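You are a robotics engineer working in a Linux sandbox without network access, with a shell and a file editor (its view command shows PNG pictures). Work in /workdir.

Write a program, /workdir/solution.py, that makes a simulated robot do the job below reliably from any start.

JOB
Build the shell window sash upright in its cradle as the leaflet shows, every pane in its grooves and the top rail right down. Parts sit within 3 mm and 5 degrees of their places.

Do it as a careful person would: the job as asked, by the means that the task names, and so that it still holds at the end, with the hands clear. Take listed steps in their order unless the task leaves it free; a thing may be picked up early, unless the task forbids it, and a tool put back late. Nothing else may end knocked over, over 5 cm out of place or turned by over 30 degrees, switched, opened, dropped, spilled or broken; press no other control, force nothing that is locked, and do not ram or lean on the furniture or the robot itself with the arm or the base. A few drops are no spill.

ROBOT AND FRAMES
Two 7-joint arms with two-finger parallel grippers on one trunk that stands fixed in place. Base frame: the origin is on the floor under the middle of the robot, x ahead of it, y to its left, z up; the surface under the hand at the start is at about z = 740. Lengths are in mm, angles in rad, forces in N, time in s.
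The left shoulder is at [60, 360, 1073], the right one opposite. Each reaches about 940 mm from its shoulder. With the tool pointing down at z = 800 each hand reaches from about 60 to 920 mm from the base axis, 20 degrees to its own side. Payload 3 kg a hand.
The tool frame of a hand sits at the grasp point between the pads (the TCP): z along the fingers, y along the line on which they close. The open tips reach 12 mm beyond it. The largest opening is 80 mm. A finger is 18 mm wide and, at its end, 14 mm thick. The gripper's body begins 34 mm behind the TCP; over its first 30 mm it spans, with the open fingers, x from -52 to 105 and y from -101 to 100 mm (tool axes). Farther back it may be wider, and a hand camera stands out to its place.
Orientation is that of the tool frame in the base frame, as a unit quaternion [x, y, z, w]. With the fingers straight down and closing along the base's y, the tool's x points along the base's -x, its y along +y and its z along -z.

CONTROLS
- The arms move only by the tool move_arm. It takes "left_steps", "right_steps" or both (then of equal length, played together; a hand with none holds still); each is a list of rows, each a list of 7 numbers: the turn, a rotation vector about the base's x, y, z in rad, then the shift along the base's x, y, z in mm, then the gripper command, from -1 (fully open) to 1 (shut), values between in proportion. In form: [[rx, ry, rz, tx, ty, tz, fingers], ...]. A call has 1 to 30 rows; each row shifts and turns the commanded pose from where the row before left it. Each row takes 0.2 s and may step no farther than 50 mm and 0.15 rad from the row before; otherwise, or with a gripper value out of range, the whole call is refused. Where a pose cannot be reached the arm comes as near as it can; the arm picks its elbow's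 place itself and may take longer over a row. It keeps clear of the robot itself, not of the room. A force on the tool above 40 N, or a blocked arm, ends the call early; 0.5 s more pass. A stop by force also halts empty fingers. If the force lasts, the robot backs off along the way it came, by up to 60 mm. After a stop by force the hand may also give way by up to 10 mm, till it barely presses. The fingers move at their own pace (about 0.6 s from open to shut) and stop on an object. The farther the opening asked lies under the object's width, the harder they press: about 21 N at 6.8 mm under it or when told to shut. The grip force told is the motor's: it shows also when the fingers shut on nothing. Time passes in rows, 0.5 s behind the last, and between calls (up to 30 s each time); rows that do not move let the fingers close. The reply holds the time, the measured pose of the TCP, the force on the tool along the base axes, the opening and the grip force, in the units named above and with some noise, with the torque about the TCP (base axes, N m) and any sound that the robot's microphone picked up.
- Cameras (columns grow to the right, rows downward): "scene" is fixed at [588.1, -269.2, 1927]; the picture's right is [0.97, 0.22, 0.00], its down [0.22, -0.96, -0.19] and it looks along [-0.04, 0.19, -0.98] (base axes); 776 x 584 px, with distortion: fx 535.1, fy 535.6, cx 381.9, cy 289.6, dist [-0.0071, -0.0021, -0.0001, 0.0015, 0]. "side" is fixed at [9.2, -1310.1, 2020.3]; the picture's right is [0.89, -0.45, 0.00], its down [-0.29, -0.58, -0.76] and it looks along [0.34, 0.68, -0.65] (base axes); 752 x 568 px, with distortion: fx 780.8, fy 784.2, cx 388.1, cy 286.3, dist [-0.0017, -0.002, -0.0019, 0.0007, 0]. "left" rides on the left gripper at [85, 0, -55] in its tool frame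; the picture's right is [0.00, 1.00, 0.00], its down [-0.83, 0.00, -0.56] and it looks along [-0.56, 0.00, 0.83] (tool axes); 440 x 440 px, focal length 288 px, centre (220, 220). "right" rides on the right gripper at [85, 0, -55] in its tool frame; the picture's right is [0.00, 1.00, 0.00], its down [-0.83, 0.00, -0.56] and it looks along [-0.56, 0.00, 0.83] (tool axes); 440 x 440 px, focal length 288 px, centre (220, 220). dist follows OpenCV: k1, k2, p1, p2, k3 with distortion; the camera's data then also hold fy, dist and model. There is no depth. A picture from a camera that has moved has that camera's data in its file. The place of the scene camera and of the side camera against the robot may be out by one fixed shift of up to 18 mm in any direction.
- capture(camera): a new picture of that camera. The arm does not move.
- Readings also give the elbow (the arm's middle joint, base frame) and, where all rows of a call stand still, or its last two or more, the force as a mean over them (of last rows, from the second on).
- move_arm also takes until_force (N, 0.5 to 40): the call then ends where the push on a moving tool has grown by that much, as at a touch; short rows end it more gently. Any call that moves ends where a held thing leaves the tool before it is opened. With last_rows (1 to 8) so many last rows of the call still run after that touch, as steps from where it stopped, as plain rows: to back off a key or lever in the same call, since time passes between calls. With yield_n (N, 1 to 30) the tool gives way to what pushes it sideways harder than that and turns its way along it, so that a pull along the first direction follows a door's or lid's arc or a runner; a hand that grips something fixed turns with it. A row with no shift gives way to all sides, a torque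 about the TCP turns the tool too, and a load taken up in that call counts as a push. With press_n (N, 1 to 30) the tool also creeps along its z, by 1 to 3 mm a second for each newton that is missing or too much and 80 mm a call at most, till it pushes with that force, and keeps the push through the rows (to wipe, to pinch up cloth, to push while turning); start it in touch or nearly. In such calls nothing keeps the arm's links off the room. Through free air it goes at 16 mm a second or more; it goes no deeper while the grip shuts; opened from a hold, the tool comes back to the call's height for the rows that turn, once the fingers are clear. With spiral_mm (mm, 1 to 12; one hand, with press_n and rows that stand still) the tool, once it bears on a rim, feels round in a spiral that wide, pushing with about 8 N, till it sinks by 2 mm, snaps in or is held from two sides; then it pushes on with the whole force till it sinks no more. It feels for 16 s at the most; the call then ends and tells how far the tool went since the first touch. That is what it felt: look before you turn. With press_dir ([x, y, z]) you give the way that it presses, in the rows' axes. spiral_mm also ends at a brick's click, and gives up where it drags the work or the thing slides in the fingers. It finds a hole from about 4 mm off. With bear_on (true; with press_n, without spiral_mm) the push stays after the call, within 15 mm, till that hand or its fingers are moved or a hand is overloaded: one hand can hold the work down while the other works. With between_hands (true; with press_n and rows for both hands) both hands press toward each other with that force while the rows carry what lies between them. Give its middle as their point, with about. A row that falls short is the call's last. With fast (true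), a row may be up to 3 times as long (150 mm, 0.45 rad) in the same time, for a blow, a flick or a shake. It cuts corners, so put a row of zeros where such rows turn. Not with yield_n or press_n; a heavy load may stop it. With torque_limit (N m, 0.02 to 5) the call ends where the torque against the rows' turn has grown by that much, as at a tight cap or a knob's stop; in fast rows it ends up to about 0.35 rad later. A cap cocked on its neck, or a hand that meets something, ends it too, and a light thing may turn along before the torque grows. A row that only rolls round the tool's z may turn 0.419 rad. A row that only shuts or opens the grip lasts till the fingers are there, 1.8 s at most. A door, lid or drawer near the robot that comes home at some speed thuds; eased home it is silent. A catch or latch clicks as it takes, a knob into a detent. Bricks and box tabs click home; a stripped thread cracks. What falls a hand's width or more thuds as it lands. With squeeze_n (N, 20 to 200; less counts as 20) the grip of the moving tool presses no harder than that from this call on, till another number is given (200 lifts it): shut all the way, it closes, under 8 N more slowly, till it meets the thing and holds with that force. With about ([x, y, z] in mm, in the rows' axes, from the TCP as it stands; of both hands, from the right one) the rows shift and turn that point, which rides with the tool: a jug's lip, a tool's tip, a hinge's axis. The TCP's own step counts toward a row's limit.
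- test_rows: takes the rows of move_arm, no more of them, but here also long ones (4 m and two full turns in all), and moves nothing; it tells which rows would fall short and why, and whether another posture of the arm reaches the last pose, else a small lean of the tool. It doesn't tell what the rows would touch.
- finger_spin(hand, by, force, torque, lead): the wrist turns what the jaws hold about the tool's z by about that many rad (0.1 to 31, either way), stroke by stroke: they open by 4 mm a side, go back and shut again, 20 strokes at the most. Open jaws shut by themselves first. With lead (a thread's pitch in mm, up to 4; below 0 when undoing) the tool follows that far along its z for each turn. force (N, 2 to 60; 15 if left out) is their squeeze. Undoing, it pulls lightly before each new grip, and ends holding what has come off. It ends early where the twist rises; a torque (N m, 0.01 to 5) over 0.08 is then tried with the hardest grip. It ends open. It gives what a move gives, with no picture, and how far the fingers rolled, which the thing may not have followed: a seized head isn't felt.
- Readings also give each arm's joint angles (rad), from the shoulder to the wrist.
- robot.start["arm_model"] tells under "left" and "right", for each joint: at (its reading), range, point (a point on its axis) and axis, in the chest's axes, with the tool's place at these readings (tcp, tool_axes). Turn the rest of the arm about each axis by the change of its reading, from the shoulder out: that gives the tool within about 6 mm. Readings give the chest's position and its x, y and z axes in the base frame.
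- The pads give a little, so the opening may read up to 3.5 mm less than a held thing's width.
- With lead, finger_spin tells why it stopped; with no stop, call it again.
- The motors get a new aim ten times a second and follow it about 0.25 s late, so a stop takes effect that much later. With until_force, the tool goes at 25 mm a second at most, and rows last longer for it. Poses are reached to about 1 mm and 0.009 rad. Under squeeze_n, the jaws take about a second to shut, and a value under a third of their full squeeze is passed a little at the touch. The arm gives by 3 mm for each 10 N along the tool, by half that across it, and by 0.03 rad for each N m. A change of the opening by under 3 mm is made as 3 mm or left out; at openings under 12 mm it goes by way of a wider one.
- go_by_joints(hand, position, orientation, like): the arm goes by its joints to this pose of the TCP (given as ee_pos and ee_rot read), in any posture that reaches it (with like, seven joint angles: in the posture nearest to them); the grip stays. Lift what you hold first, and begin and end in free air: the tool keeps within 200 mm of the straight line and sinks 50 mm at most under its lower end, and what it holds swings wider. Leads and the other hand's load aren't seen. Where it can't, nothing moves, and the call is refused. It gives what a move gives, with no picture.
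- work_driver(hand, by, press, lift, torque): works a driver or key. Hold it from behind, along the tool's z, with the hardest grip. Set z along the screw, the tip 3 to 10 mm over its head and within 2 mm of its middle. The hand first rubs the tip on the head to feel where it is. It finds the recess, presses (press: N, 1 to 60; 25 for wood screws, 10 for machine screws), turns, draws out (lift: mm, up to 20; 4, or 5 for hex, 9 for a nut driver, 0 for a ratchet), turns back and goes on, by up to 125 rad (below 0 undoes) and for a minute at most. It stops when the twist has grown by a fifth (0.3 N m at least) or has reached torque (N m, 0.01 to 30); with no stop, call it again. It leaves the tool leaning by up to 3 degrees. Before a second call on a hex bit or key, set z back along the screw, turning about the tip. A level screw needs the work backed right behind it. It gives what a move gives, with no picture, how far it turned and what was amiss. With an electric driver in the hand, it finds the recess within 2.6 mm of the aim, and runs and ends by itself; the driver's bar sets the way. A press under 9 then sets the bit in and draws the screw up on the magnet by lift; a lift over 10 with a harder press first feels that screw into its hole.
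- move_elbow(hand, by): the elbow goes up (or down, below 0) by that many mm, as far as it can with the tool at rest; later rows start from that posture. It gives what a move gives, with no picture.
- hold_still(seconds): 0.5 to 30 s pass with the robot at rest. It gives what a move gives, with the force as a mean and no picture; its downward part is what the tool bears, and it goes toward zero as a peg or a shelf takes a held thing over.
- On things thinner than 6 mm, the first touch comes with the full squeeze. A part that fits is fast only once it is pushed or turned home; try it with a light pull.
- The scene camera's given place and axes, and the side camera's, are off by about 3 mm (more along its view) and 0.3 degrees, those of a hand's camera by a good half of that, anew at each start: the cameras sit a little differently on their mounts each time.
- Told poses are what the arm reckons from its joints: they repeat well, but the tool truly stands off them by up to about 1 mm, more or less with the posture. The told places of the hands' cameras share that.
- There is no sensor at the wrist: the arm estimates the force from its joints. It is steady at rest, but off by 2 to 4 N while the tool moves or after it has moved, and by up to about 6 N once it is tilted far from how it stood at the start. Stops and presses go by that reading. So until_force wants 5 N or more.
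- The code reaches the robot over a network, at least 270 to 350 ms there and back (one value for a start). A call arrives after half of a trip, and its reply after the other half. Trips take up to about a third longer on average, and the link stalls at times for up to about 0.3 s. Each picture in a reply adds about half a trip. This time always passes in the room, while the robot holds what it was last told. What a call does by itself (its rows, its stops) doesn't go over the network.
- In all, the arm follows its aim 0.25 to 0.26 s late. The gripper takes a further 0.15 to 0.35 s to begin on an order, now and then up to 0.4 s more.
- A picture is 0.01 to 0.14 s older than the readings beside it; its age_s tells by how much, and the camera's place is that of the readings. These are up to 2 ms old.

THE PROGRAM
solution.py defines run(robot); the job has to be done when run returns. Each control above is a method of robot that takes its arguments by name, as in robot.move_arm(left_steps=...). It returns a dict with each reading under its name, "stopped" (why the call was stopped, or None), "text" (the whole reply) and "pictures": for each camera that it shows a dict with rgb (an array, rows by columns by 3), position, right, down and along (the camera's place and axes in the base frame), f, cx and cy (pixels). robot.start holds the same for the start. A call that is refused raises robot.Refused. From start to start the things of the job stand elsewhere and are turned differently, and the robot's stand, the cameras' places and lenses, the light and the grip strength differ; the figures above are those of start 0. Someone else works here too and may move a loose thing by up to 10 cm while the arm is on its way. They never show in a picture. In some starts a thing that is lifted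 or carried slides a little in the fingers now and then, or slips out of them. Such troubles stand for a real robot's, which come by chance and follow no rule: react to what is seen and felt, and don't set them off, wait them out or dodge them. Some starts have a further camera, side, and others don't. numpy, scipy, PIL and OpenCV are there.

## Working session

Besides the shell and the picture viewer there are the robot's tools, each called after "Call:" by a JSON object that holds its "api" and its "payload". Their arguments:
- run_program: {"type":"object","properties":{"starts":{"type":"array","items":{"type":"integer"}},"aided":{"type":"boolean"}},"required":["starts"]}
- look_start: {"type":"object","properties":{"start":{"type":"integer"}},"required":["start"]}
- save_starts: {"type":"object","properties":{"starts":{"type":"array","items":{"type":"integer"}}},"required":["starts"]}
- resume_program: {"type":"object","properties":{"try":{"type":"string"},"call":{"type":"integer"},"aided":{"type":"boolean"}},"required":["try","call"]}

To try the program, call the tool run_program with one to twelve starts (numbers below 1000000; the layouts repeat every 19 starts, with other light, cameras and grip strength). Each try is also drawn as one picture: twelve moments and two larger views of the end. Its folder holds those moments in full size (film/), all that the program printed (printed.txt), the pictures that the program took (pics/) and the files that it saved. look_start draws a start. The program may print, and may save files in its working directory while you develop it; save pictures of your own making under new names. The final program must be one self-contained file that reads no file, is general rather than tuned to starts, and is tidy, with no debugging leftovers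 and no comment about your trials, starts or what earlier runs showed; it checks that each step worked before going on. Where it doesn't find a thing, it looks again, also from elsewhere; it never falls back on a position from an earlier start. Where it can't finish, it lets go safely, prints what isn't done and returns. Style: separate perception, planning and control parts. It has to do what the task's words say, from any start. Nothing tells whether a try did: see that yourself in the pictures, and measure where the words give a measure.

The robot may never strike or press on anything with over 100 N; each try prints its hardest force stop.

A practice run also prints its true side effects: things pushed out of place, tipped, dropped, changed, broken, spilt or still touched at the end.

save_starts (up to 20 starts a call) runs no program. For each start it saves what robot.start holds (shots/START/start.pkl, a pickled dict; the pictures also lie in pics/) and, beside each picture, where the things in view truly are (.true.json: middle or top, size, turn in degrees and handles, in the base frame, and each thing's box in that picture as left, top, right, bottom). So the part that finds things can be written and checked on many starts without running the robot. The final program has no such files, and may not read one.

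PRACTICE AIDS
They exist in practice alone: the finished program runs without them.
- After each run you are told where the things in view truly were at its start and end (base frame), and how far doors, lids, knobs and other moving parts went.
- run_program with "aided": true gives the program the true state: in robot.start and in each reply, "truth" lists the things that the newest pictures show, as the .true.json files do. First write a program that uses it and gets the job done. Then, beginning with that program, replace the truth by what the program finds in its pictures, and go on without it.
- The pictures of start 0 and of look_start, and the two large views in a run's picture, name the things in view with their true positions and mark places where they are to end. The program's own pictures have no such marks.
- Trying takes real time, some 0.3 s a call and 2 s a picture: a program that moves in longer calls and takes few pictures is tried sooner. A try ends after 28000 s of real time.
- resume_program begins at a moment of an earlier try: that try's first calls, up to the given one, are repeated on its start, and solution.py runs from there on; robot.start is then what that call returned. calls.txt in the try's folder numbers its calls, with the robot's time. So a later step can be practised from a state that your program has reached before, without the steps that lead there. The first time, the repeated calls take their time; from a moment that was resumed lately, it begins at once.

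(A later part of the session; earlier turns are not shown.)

Call:
{"api": "run_program", "payload": {"starts": [12,13,14,15,16,17,18]}}

```text
start 12: the program ran to its end; ended at 39 s after 16 calls; force stops 0; side effects: none; picture: runs/006_start12/film.png
truly, at the start (base frame, mm): sash rail middle [509.0, 93.0, 754.0], turned -90.0 degrees; sash rail middle [710.0, 62.0, 754.0], turned -84.0 degrees; sash stile middle [488.0, -324.0, 753.0], turned -106.0 degrees; sash mullion middle [667.0, -305.0, 748.0], turned -93.0 degrees; sash mullion middle [725.0, -364.0, 748.0], turned 84.0 degrees; sash mullion middle [783.0, -290.0, 748.0], turned -90.0 degrees; sash stile middle [589.0, -335.0, 753.0], turned -88.0 degrees; shell pane middle [644.0, 412.0, 779.0], turned -63.0 degrees; shell pane middle [684.0, 334.0, 779.0], turned -63.0 degrees; shell pane middle [694.0, 438.0, 779.0], turned -63.0 degrees; shell pane middle [734.0, 360.0, 779.0], turned -63.0 degrees; shell pane middle [743.0, 464.0, 779.0], turned -63.0 degrees; shell pane middle [784.0, 386.0, 779.0], turned -63.0 degrees; shell pane middle [793.0, 490.0, 779.0], turned -63.0 degrees; shell pane middle [833.0, 412.0, 779.0], turned -63.0 degrees; short bar middle [822.0, 182.0, 747.0], turned -59.0 degrees
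truly, at the end (base frame, mm): sash rail middle [509.0, 93.0, 754.0], turned -90.0 degrees; sash rail middle [710.0, 62.0, 754.0], turned -84.0 degrees; sash stile middle [488.0, -324.0, 753.0], turned -106.0 degrees; sash mullion middle [667.0, -305.0, 748.0], turned -93.0 degrees; sash mullion middle [725.0, -364.0, 748.0], turned 84.0 degrees; sash mullion middle [783.0, -290.0, 748.0], turned -90.0 degrees; sash stile middle [589.0, -335.0, 753.0], turned -88.0 degrees; shell pane middle [644.0, 412.0, 779.0], turned -63.0 degrees; shell pane middle [684.0, 334.0, 779.0], turned -63.0 degrees; shell pane middle [694.0, 438.0, 779.0], turned -63.0 degrees; shell pane middle [734.0, 360.0, 779.0], turned -63.0 degrees; shell pane middle [743.0, 464.0, 779.0], turned -63.0 degrees; shell pane middle [784.0, 386.0, 779.0], turned -63.0 degrees; shell pane middle [793.0, 490.0, 779.0], turned -63.0 degrees; shell pane middle [833.0, 412.0, 779.0], turned -63.0 degrees; short bar middle [822.0, 182.0, 747.0], turned -59.0 degrees
time: 14.0
left_ee_pos: [250.3, 519.5, 1080.4]
left_ee_rot: [-0.001, 1.0, 0.0, 0.0]
left_ft_force: [-2.7, 0.5, 0.1]
left_wrist_torque: [-0.18, -0.21, -0.06]
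left_grip_width: 80.0
left_grip_force: 0.0
left_joint angles: [-0.314, -1.098, -0.323, 2.857, -0.291, 1.368, -0.403]
left_elbow: [-181.9, 308.8, 1286.0]
right_ee_pos: [360.5, -217.8, 1026.8]
right_ee_rot: [0.956, 0.002, 0.295, 0.001]
right_ft_force: [0.9, 0.6, 0.2]
right_wrist_torque: [0.05, 0.2, 0.09]
right_grip_width: 80.0
right_grip_force: 0.0
right_joint angles: [1.18, -1.138, -0.724, 3.035, -1.328, 1.023, -1.756]
right_elbow: [10.8, -622.0, 1262.2]
right hand out of reach, approached as far as the arm can: row 4 (row 4: the arm would meet the robot's body; short by 16.0 mm and 0.0 rad)
right joints allow a turn about the tool's z of: [3.84, -0.175]
chest position: [0.2, -0.2, 1072.8]
chest axes: [[1.0, 0.0003, -0.0001], [-0.0003, 1.0, 0.0001], [0.0001, -0.0001, 1.0]]
time: 28.8
left_ee_pos: [338.6, 369.3, 1036.8]
left_ee_rot: [0.922, 0.306, 0.224, -0.073]
left_ft_force: [1.1, 2.0, 1.1]
left_wrist_torque: [-0.34, 0.38, -0.13]
left_grip_width: 80.0
left_grip_force: 0.0
left_joint angles: [1.129, -1.67, -0.799, 3.033, -1.295, 1.78, -1.543]
left_elbow: [-22.9, 675.0, 1099.0]
left hand out of reach, approached as far as the arm can: row 22 (row 22: the arm would meet the robot's body; short by 4.0 mm and 0.052 rad)
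right_ee_pos: [249.5, -288.4, 1081.1]
right_ee_rot: [0.0, 1.0, 0.0, 0.001]
right_ft_force: [-0.4, -0.1, -0.6]
right_wrist_torque: [0.23, 0.08, -0.08]
right_grip_width: 80.0
right_grip_force: 0.1
right_joint angles: [0.812, -1.333, -0.34, 2.925, -0.332, 1.538, 0.74]
right_elbow: [-118.9, -589.0, 1223.0]
left joints allow a turn about the tool's z of: [0.349, -3.491]
chest position: [0.0, 0.0, 1072.8]
chest axes: [[1.0, -0.0004, 0.0002], [0.0004, 1.0, 0.0], [-0.0002, 0.0, 1.0]]

start 13: the program ran to its end; ended at 86 s after 30 calls; force stops 0; side effects: none; picture: runs/006_start13/film.png
truly, at the start (base frame, mm): sash rail middle [516.0, 67.0, 754.0], turned -92.0 degrees; sash rail middle [678.0, 66.0, 754.0], turned -95.0 degrees; sash stile middle [553.0, -345.0, 753.0], turned 117.0 degrees; sash mullion middle [358.0, -340.0, 748.0], turned 51.0 degrees; sash mullion middle [658.0, -296.0, 748.0], turned -79.0 degrees; sash mullion middle [734.0, -239.0, 748.0], turned -83.0 degrees; sash stile middle [852.0, -297.0, 753.0], turned -47.0 degrees; shell pane middle [476.0, 435.0, 779.0], turned -66.0 degrees; shell pane middle [511.0, 355.0, 779.0], turned -66.0 degrees; shell pane middle [527.0, 458.0, 779.0], turned -66.0 degrees; shell pane middle [563.0, 378.0, 779.0], turned -66.0 degrees; shell pane middle [578.0, 481.0, 779.0], turned -66.0 degrees; shell pane middle [614.0, 400.0, 779.0], turned -66.0 degrees; shell pane middle [629.0, 503.0, 779.0], turned -66.0 degrees; shell pane middle [665.0, 423.0, 779.0], turned -66.0 degrees; short bar middle [759.0, 294.0, 747.0], turned -69.0 degrees
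truly, at the end (base frame, mm): sash rail middle [516.0, 67.0, 754.0], turned -92.0 degrees; sash rail middle [678.0, 66.0, 754.0], turned -95.0 degrees; sash stile middle [553.0, -345.0, 753.0], turned 117.0 degrees; sash mullion middle [358.0, -340.0, 748.0], turned 51.0 degrees; sash mullion middle [658.0, -296.0, 748.0], turned -79.0 degrees; sash mullion middle [734.0, -239.0, 748.0], turned -83.0 degrees; sash stile middle [852.0, -297.0, 753.0], turned -47.0 degrees; shell pane middle [476.0, 435.0, 779.0], turned -66.0 degrees; shell pane middle [511.0, 355.0, 779.0], turned -66.0 degrees; shell pane middle [527.0, 458.0, 779.0], turned -66.0 degrees; shell pane middle [563.0, 378.0, 779.0], turned -66.0 degrees; shell pane middle [578.0, 481.0, 779.0], turned -66.0 degrees; shell pane middle [614.0, 400.0, 779.0], turned -66.0 degrees; shell pane middle [629.0, 503.0, 779.0], turned -66.0 degrees; shell pane middle [665.0, 423.0, 779.0], turned -66.0 degrees; short bar middle [759.0, 294.0, 747.0], turned -69.0 degrees
90.1]
left hand out of reach, approached as far as the arm can: row 22 (row 22: the arm would meet the robot's body; short by 4.0 mm and 0.052 rad)
right_ee_pos: [250.8, -289.6, 1080.9]
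right_ee_rot: [0.001, 1.0, 0.001, -0.002]
right_ft_force: [1.6, -0.1, 0.1]
right_wrist_torque: [-0.13, 0.15, -0.19]
right_grip_width: 80.0
right_grip_force: 0.1
right_joint angles: [0.815, -1.333, -0.351, 2.923, -0.339, 1.541, 0.742]
right_elbow: [-118.1, -589.8, 1223.1]
left joints allow a turn about the tool's z of: [0.0, -3.491]
chest position: [0.5, 0.2, 1073.0]
chest axes: [[1.0, -0.0005, -0.0003], [0.0005, 1.0, -0.0003], [0.0003, 0.0003, 1.0]]
time: 72.3
left_ee_pos: [226.6, 558.4, 1090.9]
left_ee_rot: [-0.271, 0.947, -0.161, 0.058]
left_ft_force: [-0.8, -0.7, -1.4]
left_wrist_torque: [0.11, -0.08, -0.06]
left_grip_width: 80.0
left_grip_force: 0.0
left_joint angles: [0.061, -1.456, -0.86, 2.731, -0.548, 1.592, 0.337]
left_elbow: [-243.1, 441.2, 1163.0]
right_ee_pos: [522.1, 182.4, 1006.8]
right_ee_rot: [-0.561, 0.807, -0.105, -0.153]
right_ft_force: [0.9, -0.6, 0.5]
right_wrist_torque: [0.13, 0.29, -0.16]
right_grip_width: 80.0
right_grip_force: 0.0
right_joint angles: [1.086, 1.159, -0.717, 0.459, 0.485, 1.963, -0.463]
right_elbow: [253.8, -107.0, 1143.1]
right hand out of reach, approached as far as the arm can: row 11 (row 11: the arm is stretched; short by 11.0 mm and 0.017 rad)
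right joints allow a turn about the tool's z of: [2.443, -3.142]
chest position: [0.0, -0.1, 1073.0]
chest axes: [[1.0, 0.0, 0.0], [0.0, 1.0, 0.0], [0.0, 0.0, 1.0]]
time: 80.8
left_ee_pos: [226.8, 558.3, 1091.1]
left_ee_rot: [-0.271, 0.947, -0.161, 0.058]
left_ft_force: [-0.8, -0.9, -0.3]
left_wrist_torque: [0.22, -0.16, -0.16]
left_grip_width: 80.0
left_grip_force: 0.0
left_joint angles: [0.061, -1.454, -0.86, 2.731, -0.546, 1.592, 0.335]
left_elbow: [-243.1, 441.2, 1163.0]
right_ee_pos: [588.5, 164.4, 984.3]
right_ee_rot: [0.736, -0.595, -0.245, -0.208]
right_ft_force: [-0.3, 0.1, 0.5]
right_wrist_torque: [-0.46, -0.38, -0.27]
right_grip_width: 80.0
right_grip_force: 0.0
right_joint angles: [2.857, -1.419, -1.634, 1.571, -1.063, 0.942, -0.634]
right_elbow: [383.9, -368.9, 1115.9]
right hand out of reach, approached as far as the arm can: row 4 (row 4: joint 1 at its end (1 is at the shoulder); short by 33.0 mm and 0.087 rad)
right joints allow a turn about the tool's z of: [2.618, -2.967]
chest position: [0.0, -0.1, 1073.0]
chest axes: [[1.0, 0.0, 0.0], [0.0, 1.0, 0.0], [0.0, 0.0, 1.0]]

start 14: the program ran to its end; ended at 40 s after 16 calls; force stops 0; side effects: none; picture: runs/006_start14/film.png
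truly, at the start (base frame, mm): sash rail middle [557.0, -63.0, 754.0], turned -95.0 degrees; sash rail middle [738.0, -83.0, 754.0], turned -91.0 degrees; sash stile middle [725.0, -436.0, 753.0], turned 87.0 degrees; sash mullion middle [867.0, -369.0, 748.0], turned 80.0 degrees; sash mullion middle [360.0, -237.0, 748.0], turned -90.0 degrees; sash mullion middle [800.0, -343.0, 748.0], turned -85.0 degrees; sash stile middle [534.0, -499.0, 753.0], turned 119.0 degrees; shell pane middle [556.0, 395.0, 779.0], turned -116.0 degrees; shell pane middle [517.0, 316.0, 779.0], turned -116.0 degrees; shell pane middle [607.0, 370.0, 779.0], turned -116.0 degrees; shell pane middle [567.0, 291.0, 779.0], turned -116.0 degrees; shell pane middle [657.0, 345.0, 779.0], turned -116.0 degrees; shell pane middle [618.0, 266.0, 779.0], turned -116.0 degrees; shell pane middle [707.0, 320.0, 779.0], turned -116.0 degrees; shell pane middle [668.0, 242.0, 779.0], turned -116.0 degrees; short bar middle [866.0, 264.0, 747.0], turned -140.0 degrees
truly, at the end (base frame, mm): sash rail middle [557.0, -63.0, 754.0], turned -95.0 degrees; sash rail middle [738.0, -83.0, 754.0], turned -91.0 degrees; sash stile middle [725.0, -436.0, 753.0], turned 87.0 degrees; sash mullion middle [867.0, -369.0, 748.0], turned 80.0 degrees; sash mullion middle [360.0, -237.0, 748.0], turned -90.0 degrees; sash mullion middle [800.0, -343.0, 748.0], turned -85.0 degrees; sash stile middle [534.0, -499.0, 753.0], turned 119.0 degrees; shell pane middle [556.0, 395.0, 779.0], turned -116.0 degrees; shell pane middle [517.0, 316.0, 779.0], turned -116.0 degrees; shell pane middle [607.0, 370.0, 779.0], turned -116.0 degrees; shell pane middle [567.0, 291.0, 779.0], turned -116.0 degrees; shell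 pane middle [657.0, 345.0, 779.0], turned -116.0 degrees; shell pane middle [618.0, 266.0, 779.0], turned -116.0 degrees; shell pane middle [707.0, 320.0, 779.0], turned -116.0 degrees; shell pane middle [668.0, 242.0, 779.0], turned -116.0 degrees; short bar middle [866.0, 264.0, 747.0], turned -140.0 degrees
time: 14.4
left_ee_pos: [250.0, 519.6, 1080.6]
left_ee_rot: [0.0, 1.0, 0.0, 0.0]
left_ft_force: [-0.9, 0.4, -0.9]
left_wrist_torque: [-0.18, -0.07, -0.03]
left_grip_width: 80.1
left_grip_force: 0.1
left_joint angles: [-0.265, -1.114, -0.361, 2.854, -0.328, 1.384, -0.367]
left_elbow: [-187.9, 323.0, 1281.9]
right_ee_pos: [359.9, -217.4, 1027.9]
right_ee_rot: [0.956, 0.002, 0.292, -0.001]
right_ft_force: [3.1, 0.3, -3.1]
right_wrist_torque: [0.0, 0.06, 0.12]
right_grip_width: 80.1
right_grip_force: 0.0
right_joint angles: [1.185, -1.145, -0.726, 3.032, -1.319, 1.028, -1.761]
right_elbow: [12.0, -623.9, 1260.1]
right hand out of reach, approached as far as the arm can: row 4 (row 4: the arm would meet the robot's body; short by 15.0 mm and 0.0 rad)
right joints allow a turn about the tool's z of: [3.84, -0.349]
chest position: [0.3, -0.3, 1073.1]
chest axes: [[1.0, 0.0003, -0.0002], [-0.0003, 1.0, 0.0002], [0.0002, -0.0002, 1.0]]
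time: 29.6
left_ee_pos: [339.3, 368.9, 1037.4]
left_ee_rot: [0.924, 0.302, 0.224, -0.073]
left_ft_force: [0.1, 3.0, -2.7]
left_wrist_torque: [-0.43, -0.18, -0.46]
left_grip_width: 80.1
left_grip_force: 0.2
left_joint angles: [1.136, -1.674, -0.799, 3.03, -1.295, 1.784, -1.55]
left_elbow: [-21.1, 675.0, 1098.0]
left hand out of reach, approached as far as the arm can: row 22 (row 22: the arm would meet the robot's body; short by 4.0 mm and 0.052 rad)
right_ee_pos: [248.8, -288.0, 1080.9]
right_ee_rot: [0.002, 1.0, -0.002, -0.001]
right_ft_force: [3.1, 0.8, 1.1]
right_wrist_torque: [-0.09, 0.31, 0.1]
right_grip_width: 80.1
right_grip_force: 0.0
right_joint angles: [0.815, -1.332, -0.339, 2.925, -0.33, 1.539, 0.749]
right_elbow: [-118.0, -588.9, 1223.0]
left joints allow a turn about the tool's z of: [0.175, -3.491]
chest position: [0.0, -0.1, 1073.1]
chest axes: [[1.0, -0.0003, 0.0001], [0.0003, 1.0, 0.0001], [-0.0001, -0.0001, 1.0]]

start 15: the program ran to its end; ended at 42 s after 16 calls; force stops 0; side effects: none; picture: runs/006_start15/film.png
truly, at the start (base frame, mm): sash rail middle [490.0, 89.0, 754.0], turned 110.0 degrees; sash rail middle [724.0, 41.0, 754.0], turned -89.0 degrees; sash stile middle [578.0, -394.0, 753.0], turned 71.0 degrees; sash mullion middle [394.0, -258.0, 748.0], turned 104.0 degrees; sash mullion middle [689.0, -429.0, 748.0], turned -105.0 degrees; sash mullion middle [910.0, -358.0, 748.0], turned -36.0 degrees; sash stile middle [643.0, -245.0, 753.0], turned 170.0 degrees; shell pane middle [508.0, 433.0, 779.0], turned -94.0 degrees; shell pane middle [501.0, 345.0, 779.0], turned -94.0 degrees; shell pane middle [564.0, 429.0, 779.0], turned -94.0 degrees; shell pane middle [557.0, 341.0, 779.0],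 turned -94.0 degrees; shell pane middle [619.0, 425.0, 779.0], turned -94.0 degrees; shell pane middle [613.0, 337.0, 779.0], turned -94.0 degrees; shell pane middle [675.0, 421.0, 779.0], turned -94.0 degrees; shell pane middle [669.0, 333.0, 779.0], turned -94.0 degrees; short bar middle [826.0, 227.0, 747.0], turned -37.0 degrees
truly, at the end (base frame, mm): sash rail middle [490.0, 89.0, 754.0], turned 110.0 degrees; sash rail middle [724.0, 41.0, 754.0], turned -89.0 degrees; sash stile middle [578.0, -394.0, 753.0], turned 71.0 degrees; sash mullion middle [394.0, -258.0, 748.0], turned 104.0 degrees; sash mullion middle [689.0, -429.0, 748.0], turned -105.0 degrees; sash mullion middle [910.0, -358.0, 748.0], turned -36.0 degrees; sash stile middle [643.0, -245.0, 753.0], turned 170.0 degrees; shell pane middle [508.0, 433.0, 779.0], turned -94.0 degrees; shell pane middle [501.0, 345.0, 779.0], turned -94.0 degrees; shell pane middle [564.0, 429.0, 779.0], turned -94.0 degrees; shell pane middle [557.0, 341.0, 779.0], turned -94.0 degrees; shell pane middle [619.0, 425.0, 779.0], turned -94.0 degrees; shell pane middle [613.0, 337.0, 779.0], turned -94.0 degrees; shell pane middle [675.0, 421.0, 779.0], turned -94.0 degrees; shell pane middle [669.0, 333.0, 779.0], turned -94.0 degrees; short bar middle [826.0, 227.0, 747.0], turned -37.0 degrees
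time: 15.1
left_ee_pos: [249.2, 520.2, 1079.7]
left_ee_rot: [0.0, 1.0, 0.0, 0.0]
left_ft_force: [-0.7, 1.6, 0.8]
left_wrist_torque: [-0.15, -0.15, -0.02]
left_grip_width: 80.1
left_grip_force: 0.1
left_joint angles: [-0.298, -1.105, -0.337, 2.857, -0.305, 1.375, -0.393]
left_elbow: [-184.1, 312.9, 1285.0]
right_ee_pos: [361.4, -219.3, 1026.6]
right_ee_rot: [0.956, 0.002, 0.294, -0.001]
right_ft_force: [-0.8, 1.1, -3.6]
right_wrist_torque: [0.01, -0.28, -0.12]
right_grip_width: 80.1
right_grip_force: 0.1
right_joint angles: [1.187, -1.152, -0.742, 3.033, -1.339, 1.033, -1.761]
right_elbow: [13.0, -625.8, 1256.9]
right hand out of reach, approached as far as the arm can: row 4 (row 4: the arm would meet the robot's body; short by 12.0 mm and 0.0 rad)
right joints allow a turn about the tool's z of: [3.84, 0.0]
chest position: [-0.0, 0.5, 1073.1]
chest axes: [[1.0, 0.0003, 0.0002], [-0.0003, 1.0, -0.0004], [-0.0002, 0.0004, 1.0]]
time: 31.6
left_ee_pos: [337.9, 369.1, 1036.5]
left_ee_rot: [0.923, 0.304, 0.222, -0.073]
left_ft_force: [-1.8, 1.0, -0.8]
left_wrist_torque: [0.08, -0.28, -0.37]
left_grip_width: 80.1
left_grip_force: 0.1
left_joint angles: [1.136, -1.682, -0.801, 3.033, -1.295, 1.792, -1.546]
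left_elbow: [-21.1, 675.9, 1095.0]
left hand out of reach, approached as far as the arm can: row 22 (row 22: the arm would meet the robot's body; short by 4.0 mm and 0.052 rad)
right_ee_pos: [249.8, -290.2, 1080.8]
right_ee_rot: [0.002, 1.0, 0.0, 0.003]
right_ft_force: [-0.7, 0.1, -1.0]
right_wrist_torque: [0.11, -0.14, 0.06]
right_grip_width: 80.1
right_grip_force: 0.0
right_joint angles: [0.813, -1.34, -0.346, 2.927, -0.339, 1.539, 0.745]
right_elbow: [-118.9, -589.8, 1221.1]
left joints allow a turn about the tool's z of: [0.175, -3.491]
chest position: [0.1, 0.0, 1073.1]
chest axes: [[1.0, -0.0004, 0.0001], [0.0004, 1.0, 0.0002], [-0.0001, -0.0002, 1.0]]

start 16: the program ran to its end; ended at 91 s after 30 calls; force stops 0; side effects: none; picture: runs/006_start16/film.png
truly, at the start (base frame, mm): sash rail middle [500.0, -131.0, 754.0], turned -68.0 degrees; sash rail middle [700.0, -127.0, 754.0], turned -89.0 degrees; sash stile middle [497.0, -509.0, 753.0], turned -55.0 degrees; sash mullion middle [676.0, -485.0, 748.0], turned -87.0 degrees; sash mullion middle [723.0, -440.0, 748.0], turned -90.0 degrees; sash mullion middle [793.0, -420.0, 748.0], turned -94.0 degrees; sash stile middle [616.0, -467.0, 753.0], turned -87.0 degrees; shell pane middle [559.0, 318.0, 779.0], turned -121.0 degrees; shell pane middle [513.0, 243.0, 779.0], turned -121.0 degrees; shell pane middle [607.0, 289.0, 779.0], turned -121.0 degrees; shell pane middle [561.0, 214.0, 779.0], turned -121.0 degrees; shell pane middle [655.0, 260.0, 779.0], turned -121.0 degrees; shell pane middle [609.0, 185.0, 779.0], turned -121.0 degrees; shell pane middle [703.0, 231.0, 779.0], turned -121.0 degrees; shell pane middle [657.0, 156.0, 779.0], turned -121.0 degrees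; short bar middle [833.0, 252.0, 747.0], turned -115.0 degrees
truly, at the end (base frame, mm): sash rail middle [500.0, -131.0, 754.0], turned -68.0 degrees; sash rail middle [700.0, -127.0, 754.0], turned -89.0 degrees; sash stile middle [497.0, -509.0, 753.0], turned -55.0 degrees; sash mullion middle [676.0, -485.0, 748.0], turned -87.0 degrees; sash mullion middle [723.0, -440.0, 748.0], turned -90.0 degrees; sash mullion middle [793.0, -420.0, 748.0], turned -94.0 degrees; sash stile middle [616.0, -467.0, 753.0], turned -87.0 degrees; shell pane middle [559.0, 318.0, 779.0], turned -121.0 degrees; shell pane middle [513.0, 243.0, 779.0], turned -121.0 degrees; shell pane middle [607.0, 289.0, 779.0], turned -121.0 degrees; shell pane middle [561.0, 214.0, 779.0], turned -121.0 degrees; shell pane middle [655.0, 260.0, 779.0], turned -121.0 degrees; shell pane middle [609.0, 185.0, 779.0], turned -121.0 degrees; shell pane middle [703.0, 231.0, 779.0], turned -121.0 degrees; shell pane middle [657.0, 156.0, 779.0], turned -121.0 degrees; short bar middle [833.0, 252.0, 747.0], turned -115.0 degrees
_pos: [360.6, -217.3, 1026.3]
right_ee_rot: [0.956, 0.002, 0.292, -0.001]
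right_ft_force: [3.1, 3.2, -0.9]
right_wrist_torque: [-0.18, 0.14, -0.16]
right_grip_width: 79.9
right_grip_force: 0.1
right_joint angles: [1.173, -1.126, -0.717, 3.032, -1.316, 1.009, -1.759]
right_elbow: [9.9, -619.1, 1264.9]
right hand out of reach, approached as far as the arm can: row 4 (row 4: the arm would meet the robot's body; short by 16.0 mm and 0.0 rad)
right joints allow a turn about the tool's z of: [3.84, -0.524]
chest position: [0.2, -0.3, 1073.0]
chest axes: [[1.0, 0.0004, -0.0002], [-0.0004, 1.0, 0.0003], [0.0002, -0.0003, 1.0]]
time: 29.2
left_ee_pos: [338.8, 369.4, 1036.9]
left_ee_rot: [0.924, 0.304, 0.222, -0.072]
left_ft_force: [-0.3, 0.2, 0.3]
left_wrist_torque: [0.07, -0.28, 0.14]
left_grip_width: 79.9
left_grip_force: 0.1
left_joint angles: [1.126, -1.669, -0.796, 3.033, -1.288, 1.775, -1.552]
left_elbow: [-23.9, 673.9, 1099.0]
left hand out of reach, approached as far as the arm can: row 22 (row 22: the arm would meet the robot's body; short by 4.0 mm and 0.052 rad)
right_ee_pos: [249.6, -287.3, 1080.1]
right_ee_rot: [0.003, 1.0, -0.002, -0.001]
right_ft_force: [1.2, 0.9, -0.7]
right_wrist_torque: [-0.2, 0.16, -0.02]
right_grip_width: 79.9
right_grip_force: 0.0
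right_joint angles: [0.806, -1.326, -0.333, 2.927, -0.325, 1.532, 0.74]
right_elbow: [-120.0, -586.1, 1225.1]
left joints allow a turn about the tool's z of: [0.524, -3.491]
chest position: [0.3, 0.3, 1073.0]
chest axes: [[1.0, -0.0004, -0.0003], [0.0004, 1.0, -0.0002], [0.0003, 0.0002, 1.0]]
time: 65.2
left_ee_pos: [227.8, 558.4, 1091.4]
left_ee_rot: [-0.271, 0.948, -0.159, 0.057]
left_ft_force: [-0.3, 0.6, -0.4]
left_wrist_torque: [0.07, -0.17, 0.23]
left_grip_width: 79.9
left_grip_force: 0.1
left_joint angles: [0.077, -1.461, -0.864, 2.728, -0.557, 1.6, 0.349]
left_elbow: [-242.1, 445.9, 1160.9]
right_ee_pos: [559.2, 239.5, 980.9]
right_ee_rot: [0.262, 0.94, 0.059, -0.211]
right_ft_force: [-0.5, -1.2, -0.8]
right_wrist_torque: [-0.16, 0.07, -0.03]
right_grip_width: 79.9
right_grip_force: 0.0
right_joint angles: [0.922, 1.236, -0.681, 0.428, 1.051, 1.721, 1.23]
right_elbow: [295.1, -136.9, 1115.9]
right hand out of reach, approached as far as the arm can: row 4 (row 4: the arm is stretched; short by 14.0 mm and 0.105 rad)
right joints allow a turn about the tool's z of: [0.873, -4.887]
chest position: [-0.0, -0.1, 1073.0]
chest axes: [[1.0, 0.0, -0.0001], [0.0, 1.0, 0.0001], [0.0001, -0.0001, 1.0]]

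start 17: the program ran to its end; ended at 40 s after 16 calls; force stops 0; side effects: none; picture: runs/006_start17/film.png
truly, at the start (base frame, mm): sash rail middle [564.0, 3.0, 754.0], turned -88.0 degrees; sash rail middle [738.0, -71.0, 754.0], turned -87.0 degrees; sash stile middle [534.0, -362.0, 753.0], turned -90.0 degrees; sash mullion middle [688.0, -361.0, 748.0], turned -83.0 degrees; sash mullion middle [926.0, -334.0, 748.0], turned 47.0 degrees; sash mullion middle [605.0, -379.0, 748.0], turned -98.0 degrees; sash stile middle [393.0, -260.0, 753.0], turned 49.0 degrees; shell pane middle [545.0, 347.0, 779.0], turned -92.0 degrees; shell pane middle [542.0, 259.0, 779.0], turned -92.0 degrees; shell pane middle [601.0, 345.0, 779.0], turned -92.0 degrees; shell pane middle [598.0, 257.0, 779.0], turned -92.0 degrees; shell pane middle [657.0, 343.0, 779.0], turned -92.0 degrees; shell pane middle [654.0, 255.0, 779.0], turned -92.0 degrees; shell pane middle [713.0, 341.0, 779.0], turned -92.0 degrees; shell pane middle [710.0, 253.0, 779.0], turned -92.0 degrees; short bar middle [471.0, 170.0, 747.0], turned -130.0 degrees
truly, at the end (base frame, mm): sash rail middle [564.0, 3.0, 754.0], turned -88.0 degrees; sash rail middle [738.0, -71.0, 754.0], turned -87.0 degrees; sash stile middle [534.0, -362.0, 753.0], turned -90.0 degrees; sash mullion middle [688.0, -361.0, 748.0], turned -83.0 degrees; sash mullion middle [926.0, -334.0, 748.0], turned 47.0 degrees; sash mullion middle [605.0, -379.0, 748.0], turned -98.0 degrees; sash stile middle [393.0, -260.0, 753.0], turned 49.0 degrees; shell pane middle [545.0, 347.0, 779.0], turned -92.0 degrees; shell pane middle [542.0, 259.0, 779.0], turned -92.0 degrees; shell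 pane middle [601.0, 345.0, 779.0], turned -92.0 degrees; shell pane middle [598.0, 257.0, 779.0], turned -92.0 degrees; shell pane middle [657.0, 343.0, 779.0], turned -92.0 degrees; shell pane middle [654.0, 255.0, 779.0], turned -92.0 degrees; shell pane middle [713.0, 341.0, 779.0], turned -92.0 degrees; shell pane middle [710.0, 253.0, 779.0], turned -92.0 degrees; short bar middle [471.0, 170.0, 747.0], turned -130.0 degrees
time: 14.5
left_ee_pos: [249.2, 519.6, 1079.3]
left_ee_rot: [0.0, 1.0, -0.001, -0.001]
left_ft_force: [1.7, 0.7, 1.2]
left_wrist_torque: [-0.05, 0.17, -0.04]
left_grip_width: 80.0
left_grip_force: 0.0
left_joint angles: [-0.333, -1.096, -0.309, 2.861, -0.279, 1.367, -0.419]
left_elbow: [-179.8, 303.2, 1288.1]
right_ee_pos: [358.9, -214.6, 1025.3]
right_ee_rot: [0.956, 0.002, 0.293, 0.0]
right_ft_force: [-2.5, -1.7, 0.3]
right_wrist_torque: [0.33, -0.1, 0.06]
right_grip_width: 80.0
right_grip_force: 0.0
right_joint angles: [1.189, -1.127, -0.724, 3.033, -1.326, 1.018, -1.745]
right_elbow: [14.1, -621.0, 1264.0]
right hand out of reach, approached as far as the arm can: row 4 (row 4: the arm would meet the robot's body; short by 18.0 mm and 0.0 rad)
right joints allow a turn about the tool's z of: [3.84, -0.349]
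chest position: [0.1, -0.1, 1073.0]
chest axes: [[1.0, 0.0003, 0.0], [-0.0003, 1.0, 0.0], [0.0, 0.0, 1.0]]
time: 29.8
left_ee_pos: [338.7, 369.8, 1036.5]
left_ee_rot: [0.922, 0.309, 0.221, -0.072]
left_ft_force: [-0.1, 3.7, 1.0]
left_wrist_torque: [-0.33, 0.02, -0.16]
left_grip_width: 80.0
left_grip_force: 0.1
left_joint angles: [1.14, -1.677, -0.801, 3.03, -1.292, 1.792, -1.534]
left_elbow: [-20.0, 675.9, 1095.9]
left hand out of reach, approached as far as the arm can: row 22 (row 22: the arm would meet the robot's body; short by 5.0 mm and 0.07 rad)
right_ee_pos: [248.8, -285.4, 1079.3]
right_ee_rot: [0.001, 1.0, 0.002, -0.001]
right_ft_force: [-1.5, -1.2, 2.6]
right_wrist_torque: [0.11, -0.13, -0.01]
right_grip_width: 80.0
right_grip_force: 0.3
right_joint angles: [0.82, -1.333, -0.342, 2.93, -0.328, 1.532, 0.75]
right_elbow: [-117.1, -590.1, 1222.9]
left joints allow a turn about the tool's z of: [0.349, -3.491]
chest position: [0.4, 0.2, 1073.0]
chest axes: [[1.0, -0.0004, -0.0003], [0.0004, 1.0, -0.0002], [0.0003, 0.0002, 1.0]]

start 18: the program ran to its end; ended at 41 s after 16 calls; force stops 0; side effects: none; picture: runs/006_start18/film.png
truly, at the start (base frame, mm): sash rail middle [491.0, 29.0, 754.0], turned -94.0 degrees; sash rail middle [666.0, -35.0, 754.0], turned -84.0 degrees; sash stile middle [404.0, -454.0, 753.0], turned 31.0 degrees; sash mullion middle [625.0, -351.0, 748.0], turned -92.0 degrees; sash mullion middle [695.0, -329.0, 748.0], turned -76.0 degrees; sash mullion middle [814.0, -379.0, 748.0], turned -80.0 degrees; sash stile middle [527.0, -309.0, 753.0], turned -95.0 degrees; shell pane middle [427.0, 419.0, 779.0], turned -102.0 degrees; shell pane middle [409.0, 333.0, 779.0], turned -102.0 degrees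; shell pane middle [482.0, 407.0, 779.0], turned -102.0 degrees; shell pane middle [463.0, 321.0, 779.0], turned -102.0 degrees; shell pane middle [537.0, 395.0, 779.0], turned -102.0 degrees; shell pane middle [518.0, 309.0, 779.0], turned -102.0 degrees; shell pane middle [591.0, 384.0, 779.0], turned -102.0 degrees; shell pane middle [573.0, 298.0, 779.0], turned -102.0 degrees; short bar middle [687.0, 183.0, 747.0], turned 16.0 degrees
truly, at the end (base frame, mm): sash rail middle [491.0, 29.0, 754.0], turned -94.0 degrees; sash rail middle [666.0, -35.0, 754.0], turned -84.0 degrees; sash stile middle [404.0, -454.0, 753.0], turned 31.0 degrees; sash mullion middle [625.0, -351.0, 748.0], turned -92.0 degrees; sash mullion middle [695.0, -329.0, 748.0], turned -76.0 degrees; sash mullion middle [814.0, -379.0, 748.0], turned -80.0 degrees; sash stile middle [527.0, -309.0, 753.0], turned -95.0 degrees; shell pane middle [427.0, 419.0, 779.0], turned -102.0 degrees; shell pane middle [409.0, 333.0, 779.0], turned -102.0 degrees; shell pane middle [482.0, 407.0, 779.0], turned -102.0 degrees; shell pane middle [463.0, 321.0, 779.0], turned -102.0 degrees; shell pane middle [537.0, 395.0, 779.0], turned -102.0 degrees; shell pane middle [518.0, 309.0, 779.0], turned -102.0 degrees; shell pane middle [591.0, 384.0, 779.0], turned -102.0 degrees; shell pane middle [573.0, 298.0, 779.0], turned -102.0 degrees; short bar middle [687.0, 183.0, 747.0], turned 16.0 degrees
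time: 14.5
left_ee_pos: [250.1, 520.2, 1080.0]
left_ee_rot: [0.0, 1.0, -0.001, 0.0]
left_ft_force: [0.5, 0.9, -0.9]
left_wrist_torque: [0.02, -0.04, 0.05]
left_grip_width: 80.1
left_grip_force: 0.2
left_joint angles: [-0.311, -1.098, -0.328, 2.857, -0.295, 1.368, -0.401]
left_elbow: [-181.9, 310.0, 1286.1]
right_ee_pos: [358.8, -214.7, 1026.6]
right_ee_rot: [0.956, 0.001, 0.292, 0.0]
right_ft_force: [0.6, 1.5, -1.9]
right_wrist_torque: [-0.05, -0.08, -0.18]
right_grip_width: 80.1
right_grip_force: 0.0
right_joint angles: [1.192, -1.133, -0.723, 3.032, -1.319, 1.025, -1.747]
right_elbow: [15.0, -621.9, 1262.9]
right hand out of reach, approached as far as the arm can: row 4 (row 4: the arm would meet the robot's body; short by 19.0 mm and 0.0 rad)
right joints allow a turn about the tool's z of: [3.84, -0.349]
chest position: [0.1, 0.0, 1072.9]
chest axes: [[1.0, 0.0003, 0.0], [-0.0003, 1.0, -0.0001], [0.0, 0.0001, 1.0]]
time: 30.4
left_ee_pos: [337.6, 370.2, 1036.7]
left_ee_rot: [0.923, 0.306, 0.224, -0.073]
left_ft_force: [-0.5, 0.7, -0.8]
left_wrist_torque: [0.16, -0.09, -0.03]
left_grip_width: 80.1
left_grip_force: 0.0
left_joint angles: [1.155, -1.705, -0.806, 3.033, -1.306, 1.822, -1.538]
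left_elbow: [-15.0, 678.1, 1087.0]
left hand out of reach, approached as far as the arm can: row 22 (row 22: the arm would meet the robot's body; short by 4.0 mm and 0.052 rad)
right_ee_pos: [247.8, -285.2, 1080.2]
right_ee_rot: [0.0, 1.0, -0.002, 0.0]
right_ft_force: [2.7, -0.2, -2.3]
right_wrist_torque: [0.0, 0.23, -0.03]
right_grip_width: 80.1
right_grip_force: 0.0
right_joint angles: [0.817, -1.328, -0.33, 2.929, -0.323, 1.534, 0.749]
right_elbow: [-118.1, -588.1, 1224.3]
left joints allow a turn about the tool's z of: [2.094, -3.491]
chest position: [-0.1, -0.1, 1072.9]
chest axes: [[1.0, 0.0, 0.0], [0.0, 1.0, 0.0001], [0.0, -0.0001, 1.0]]
```

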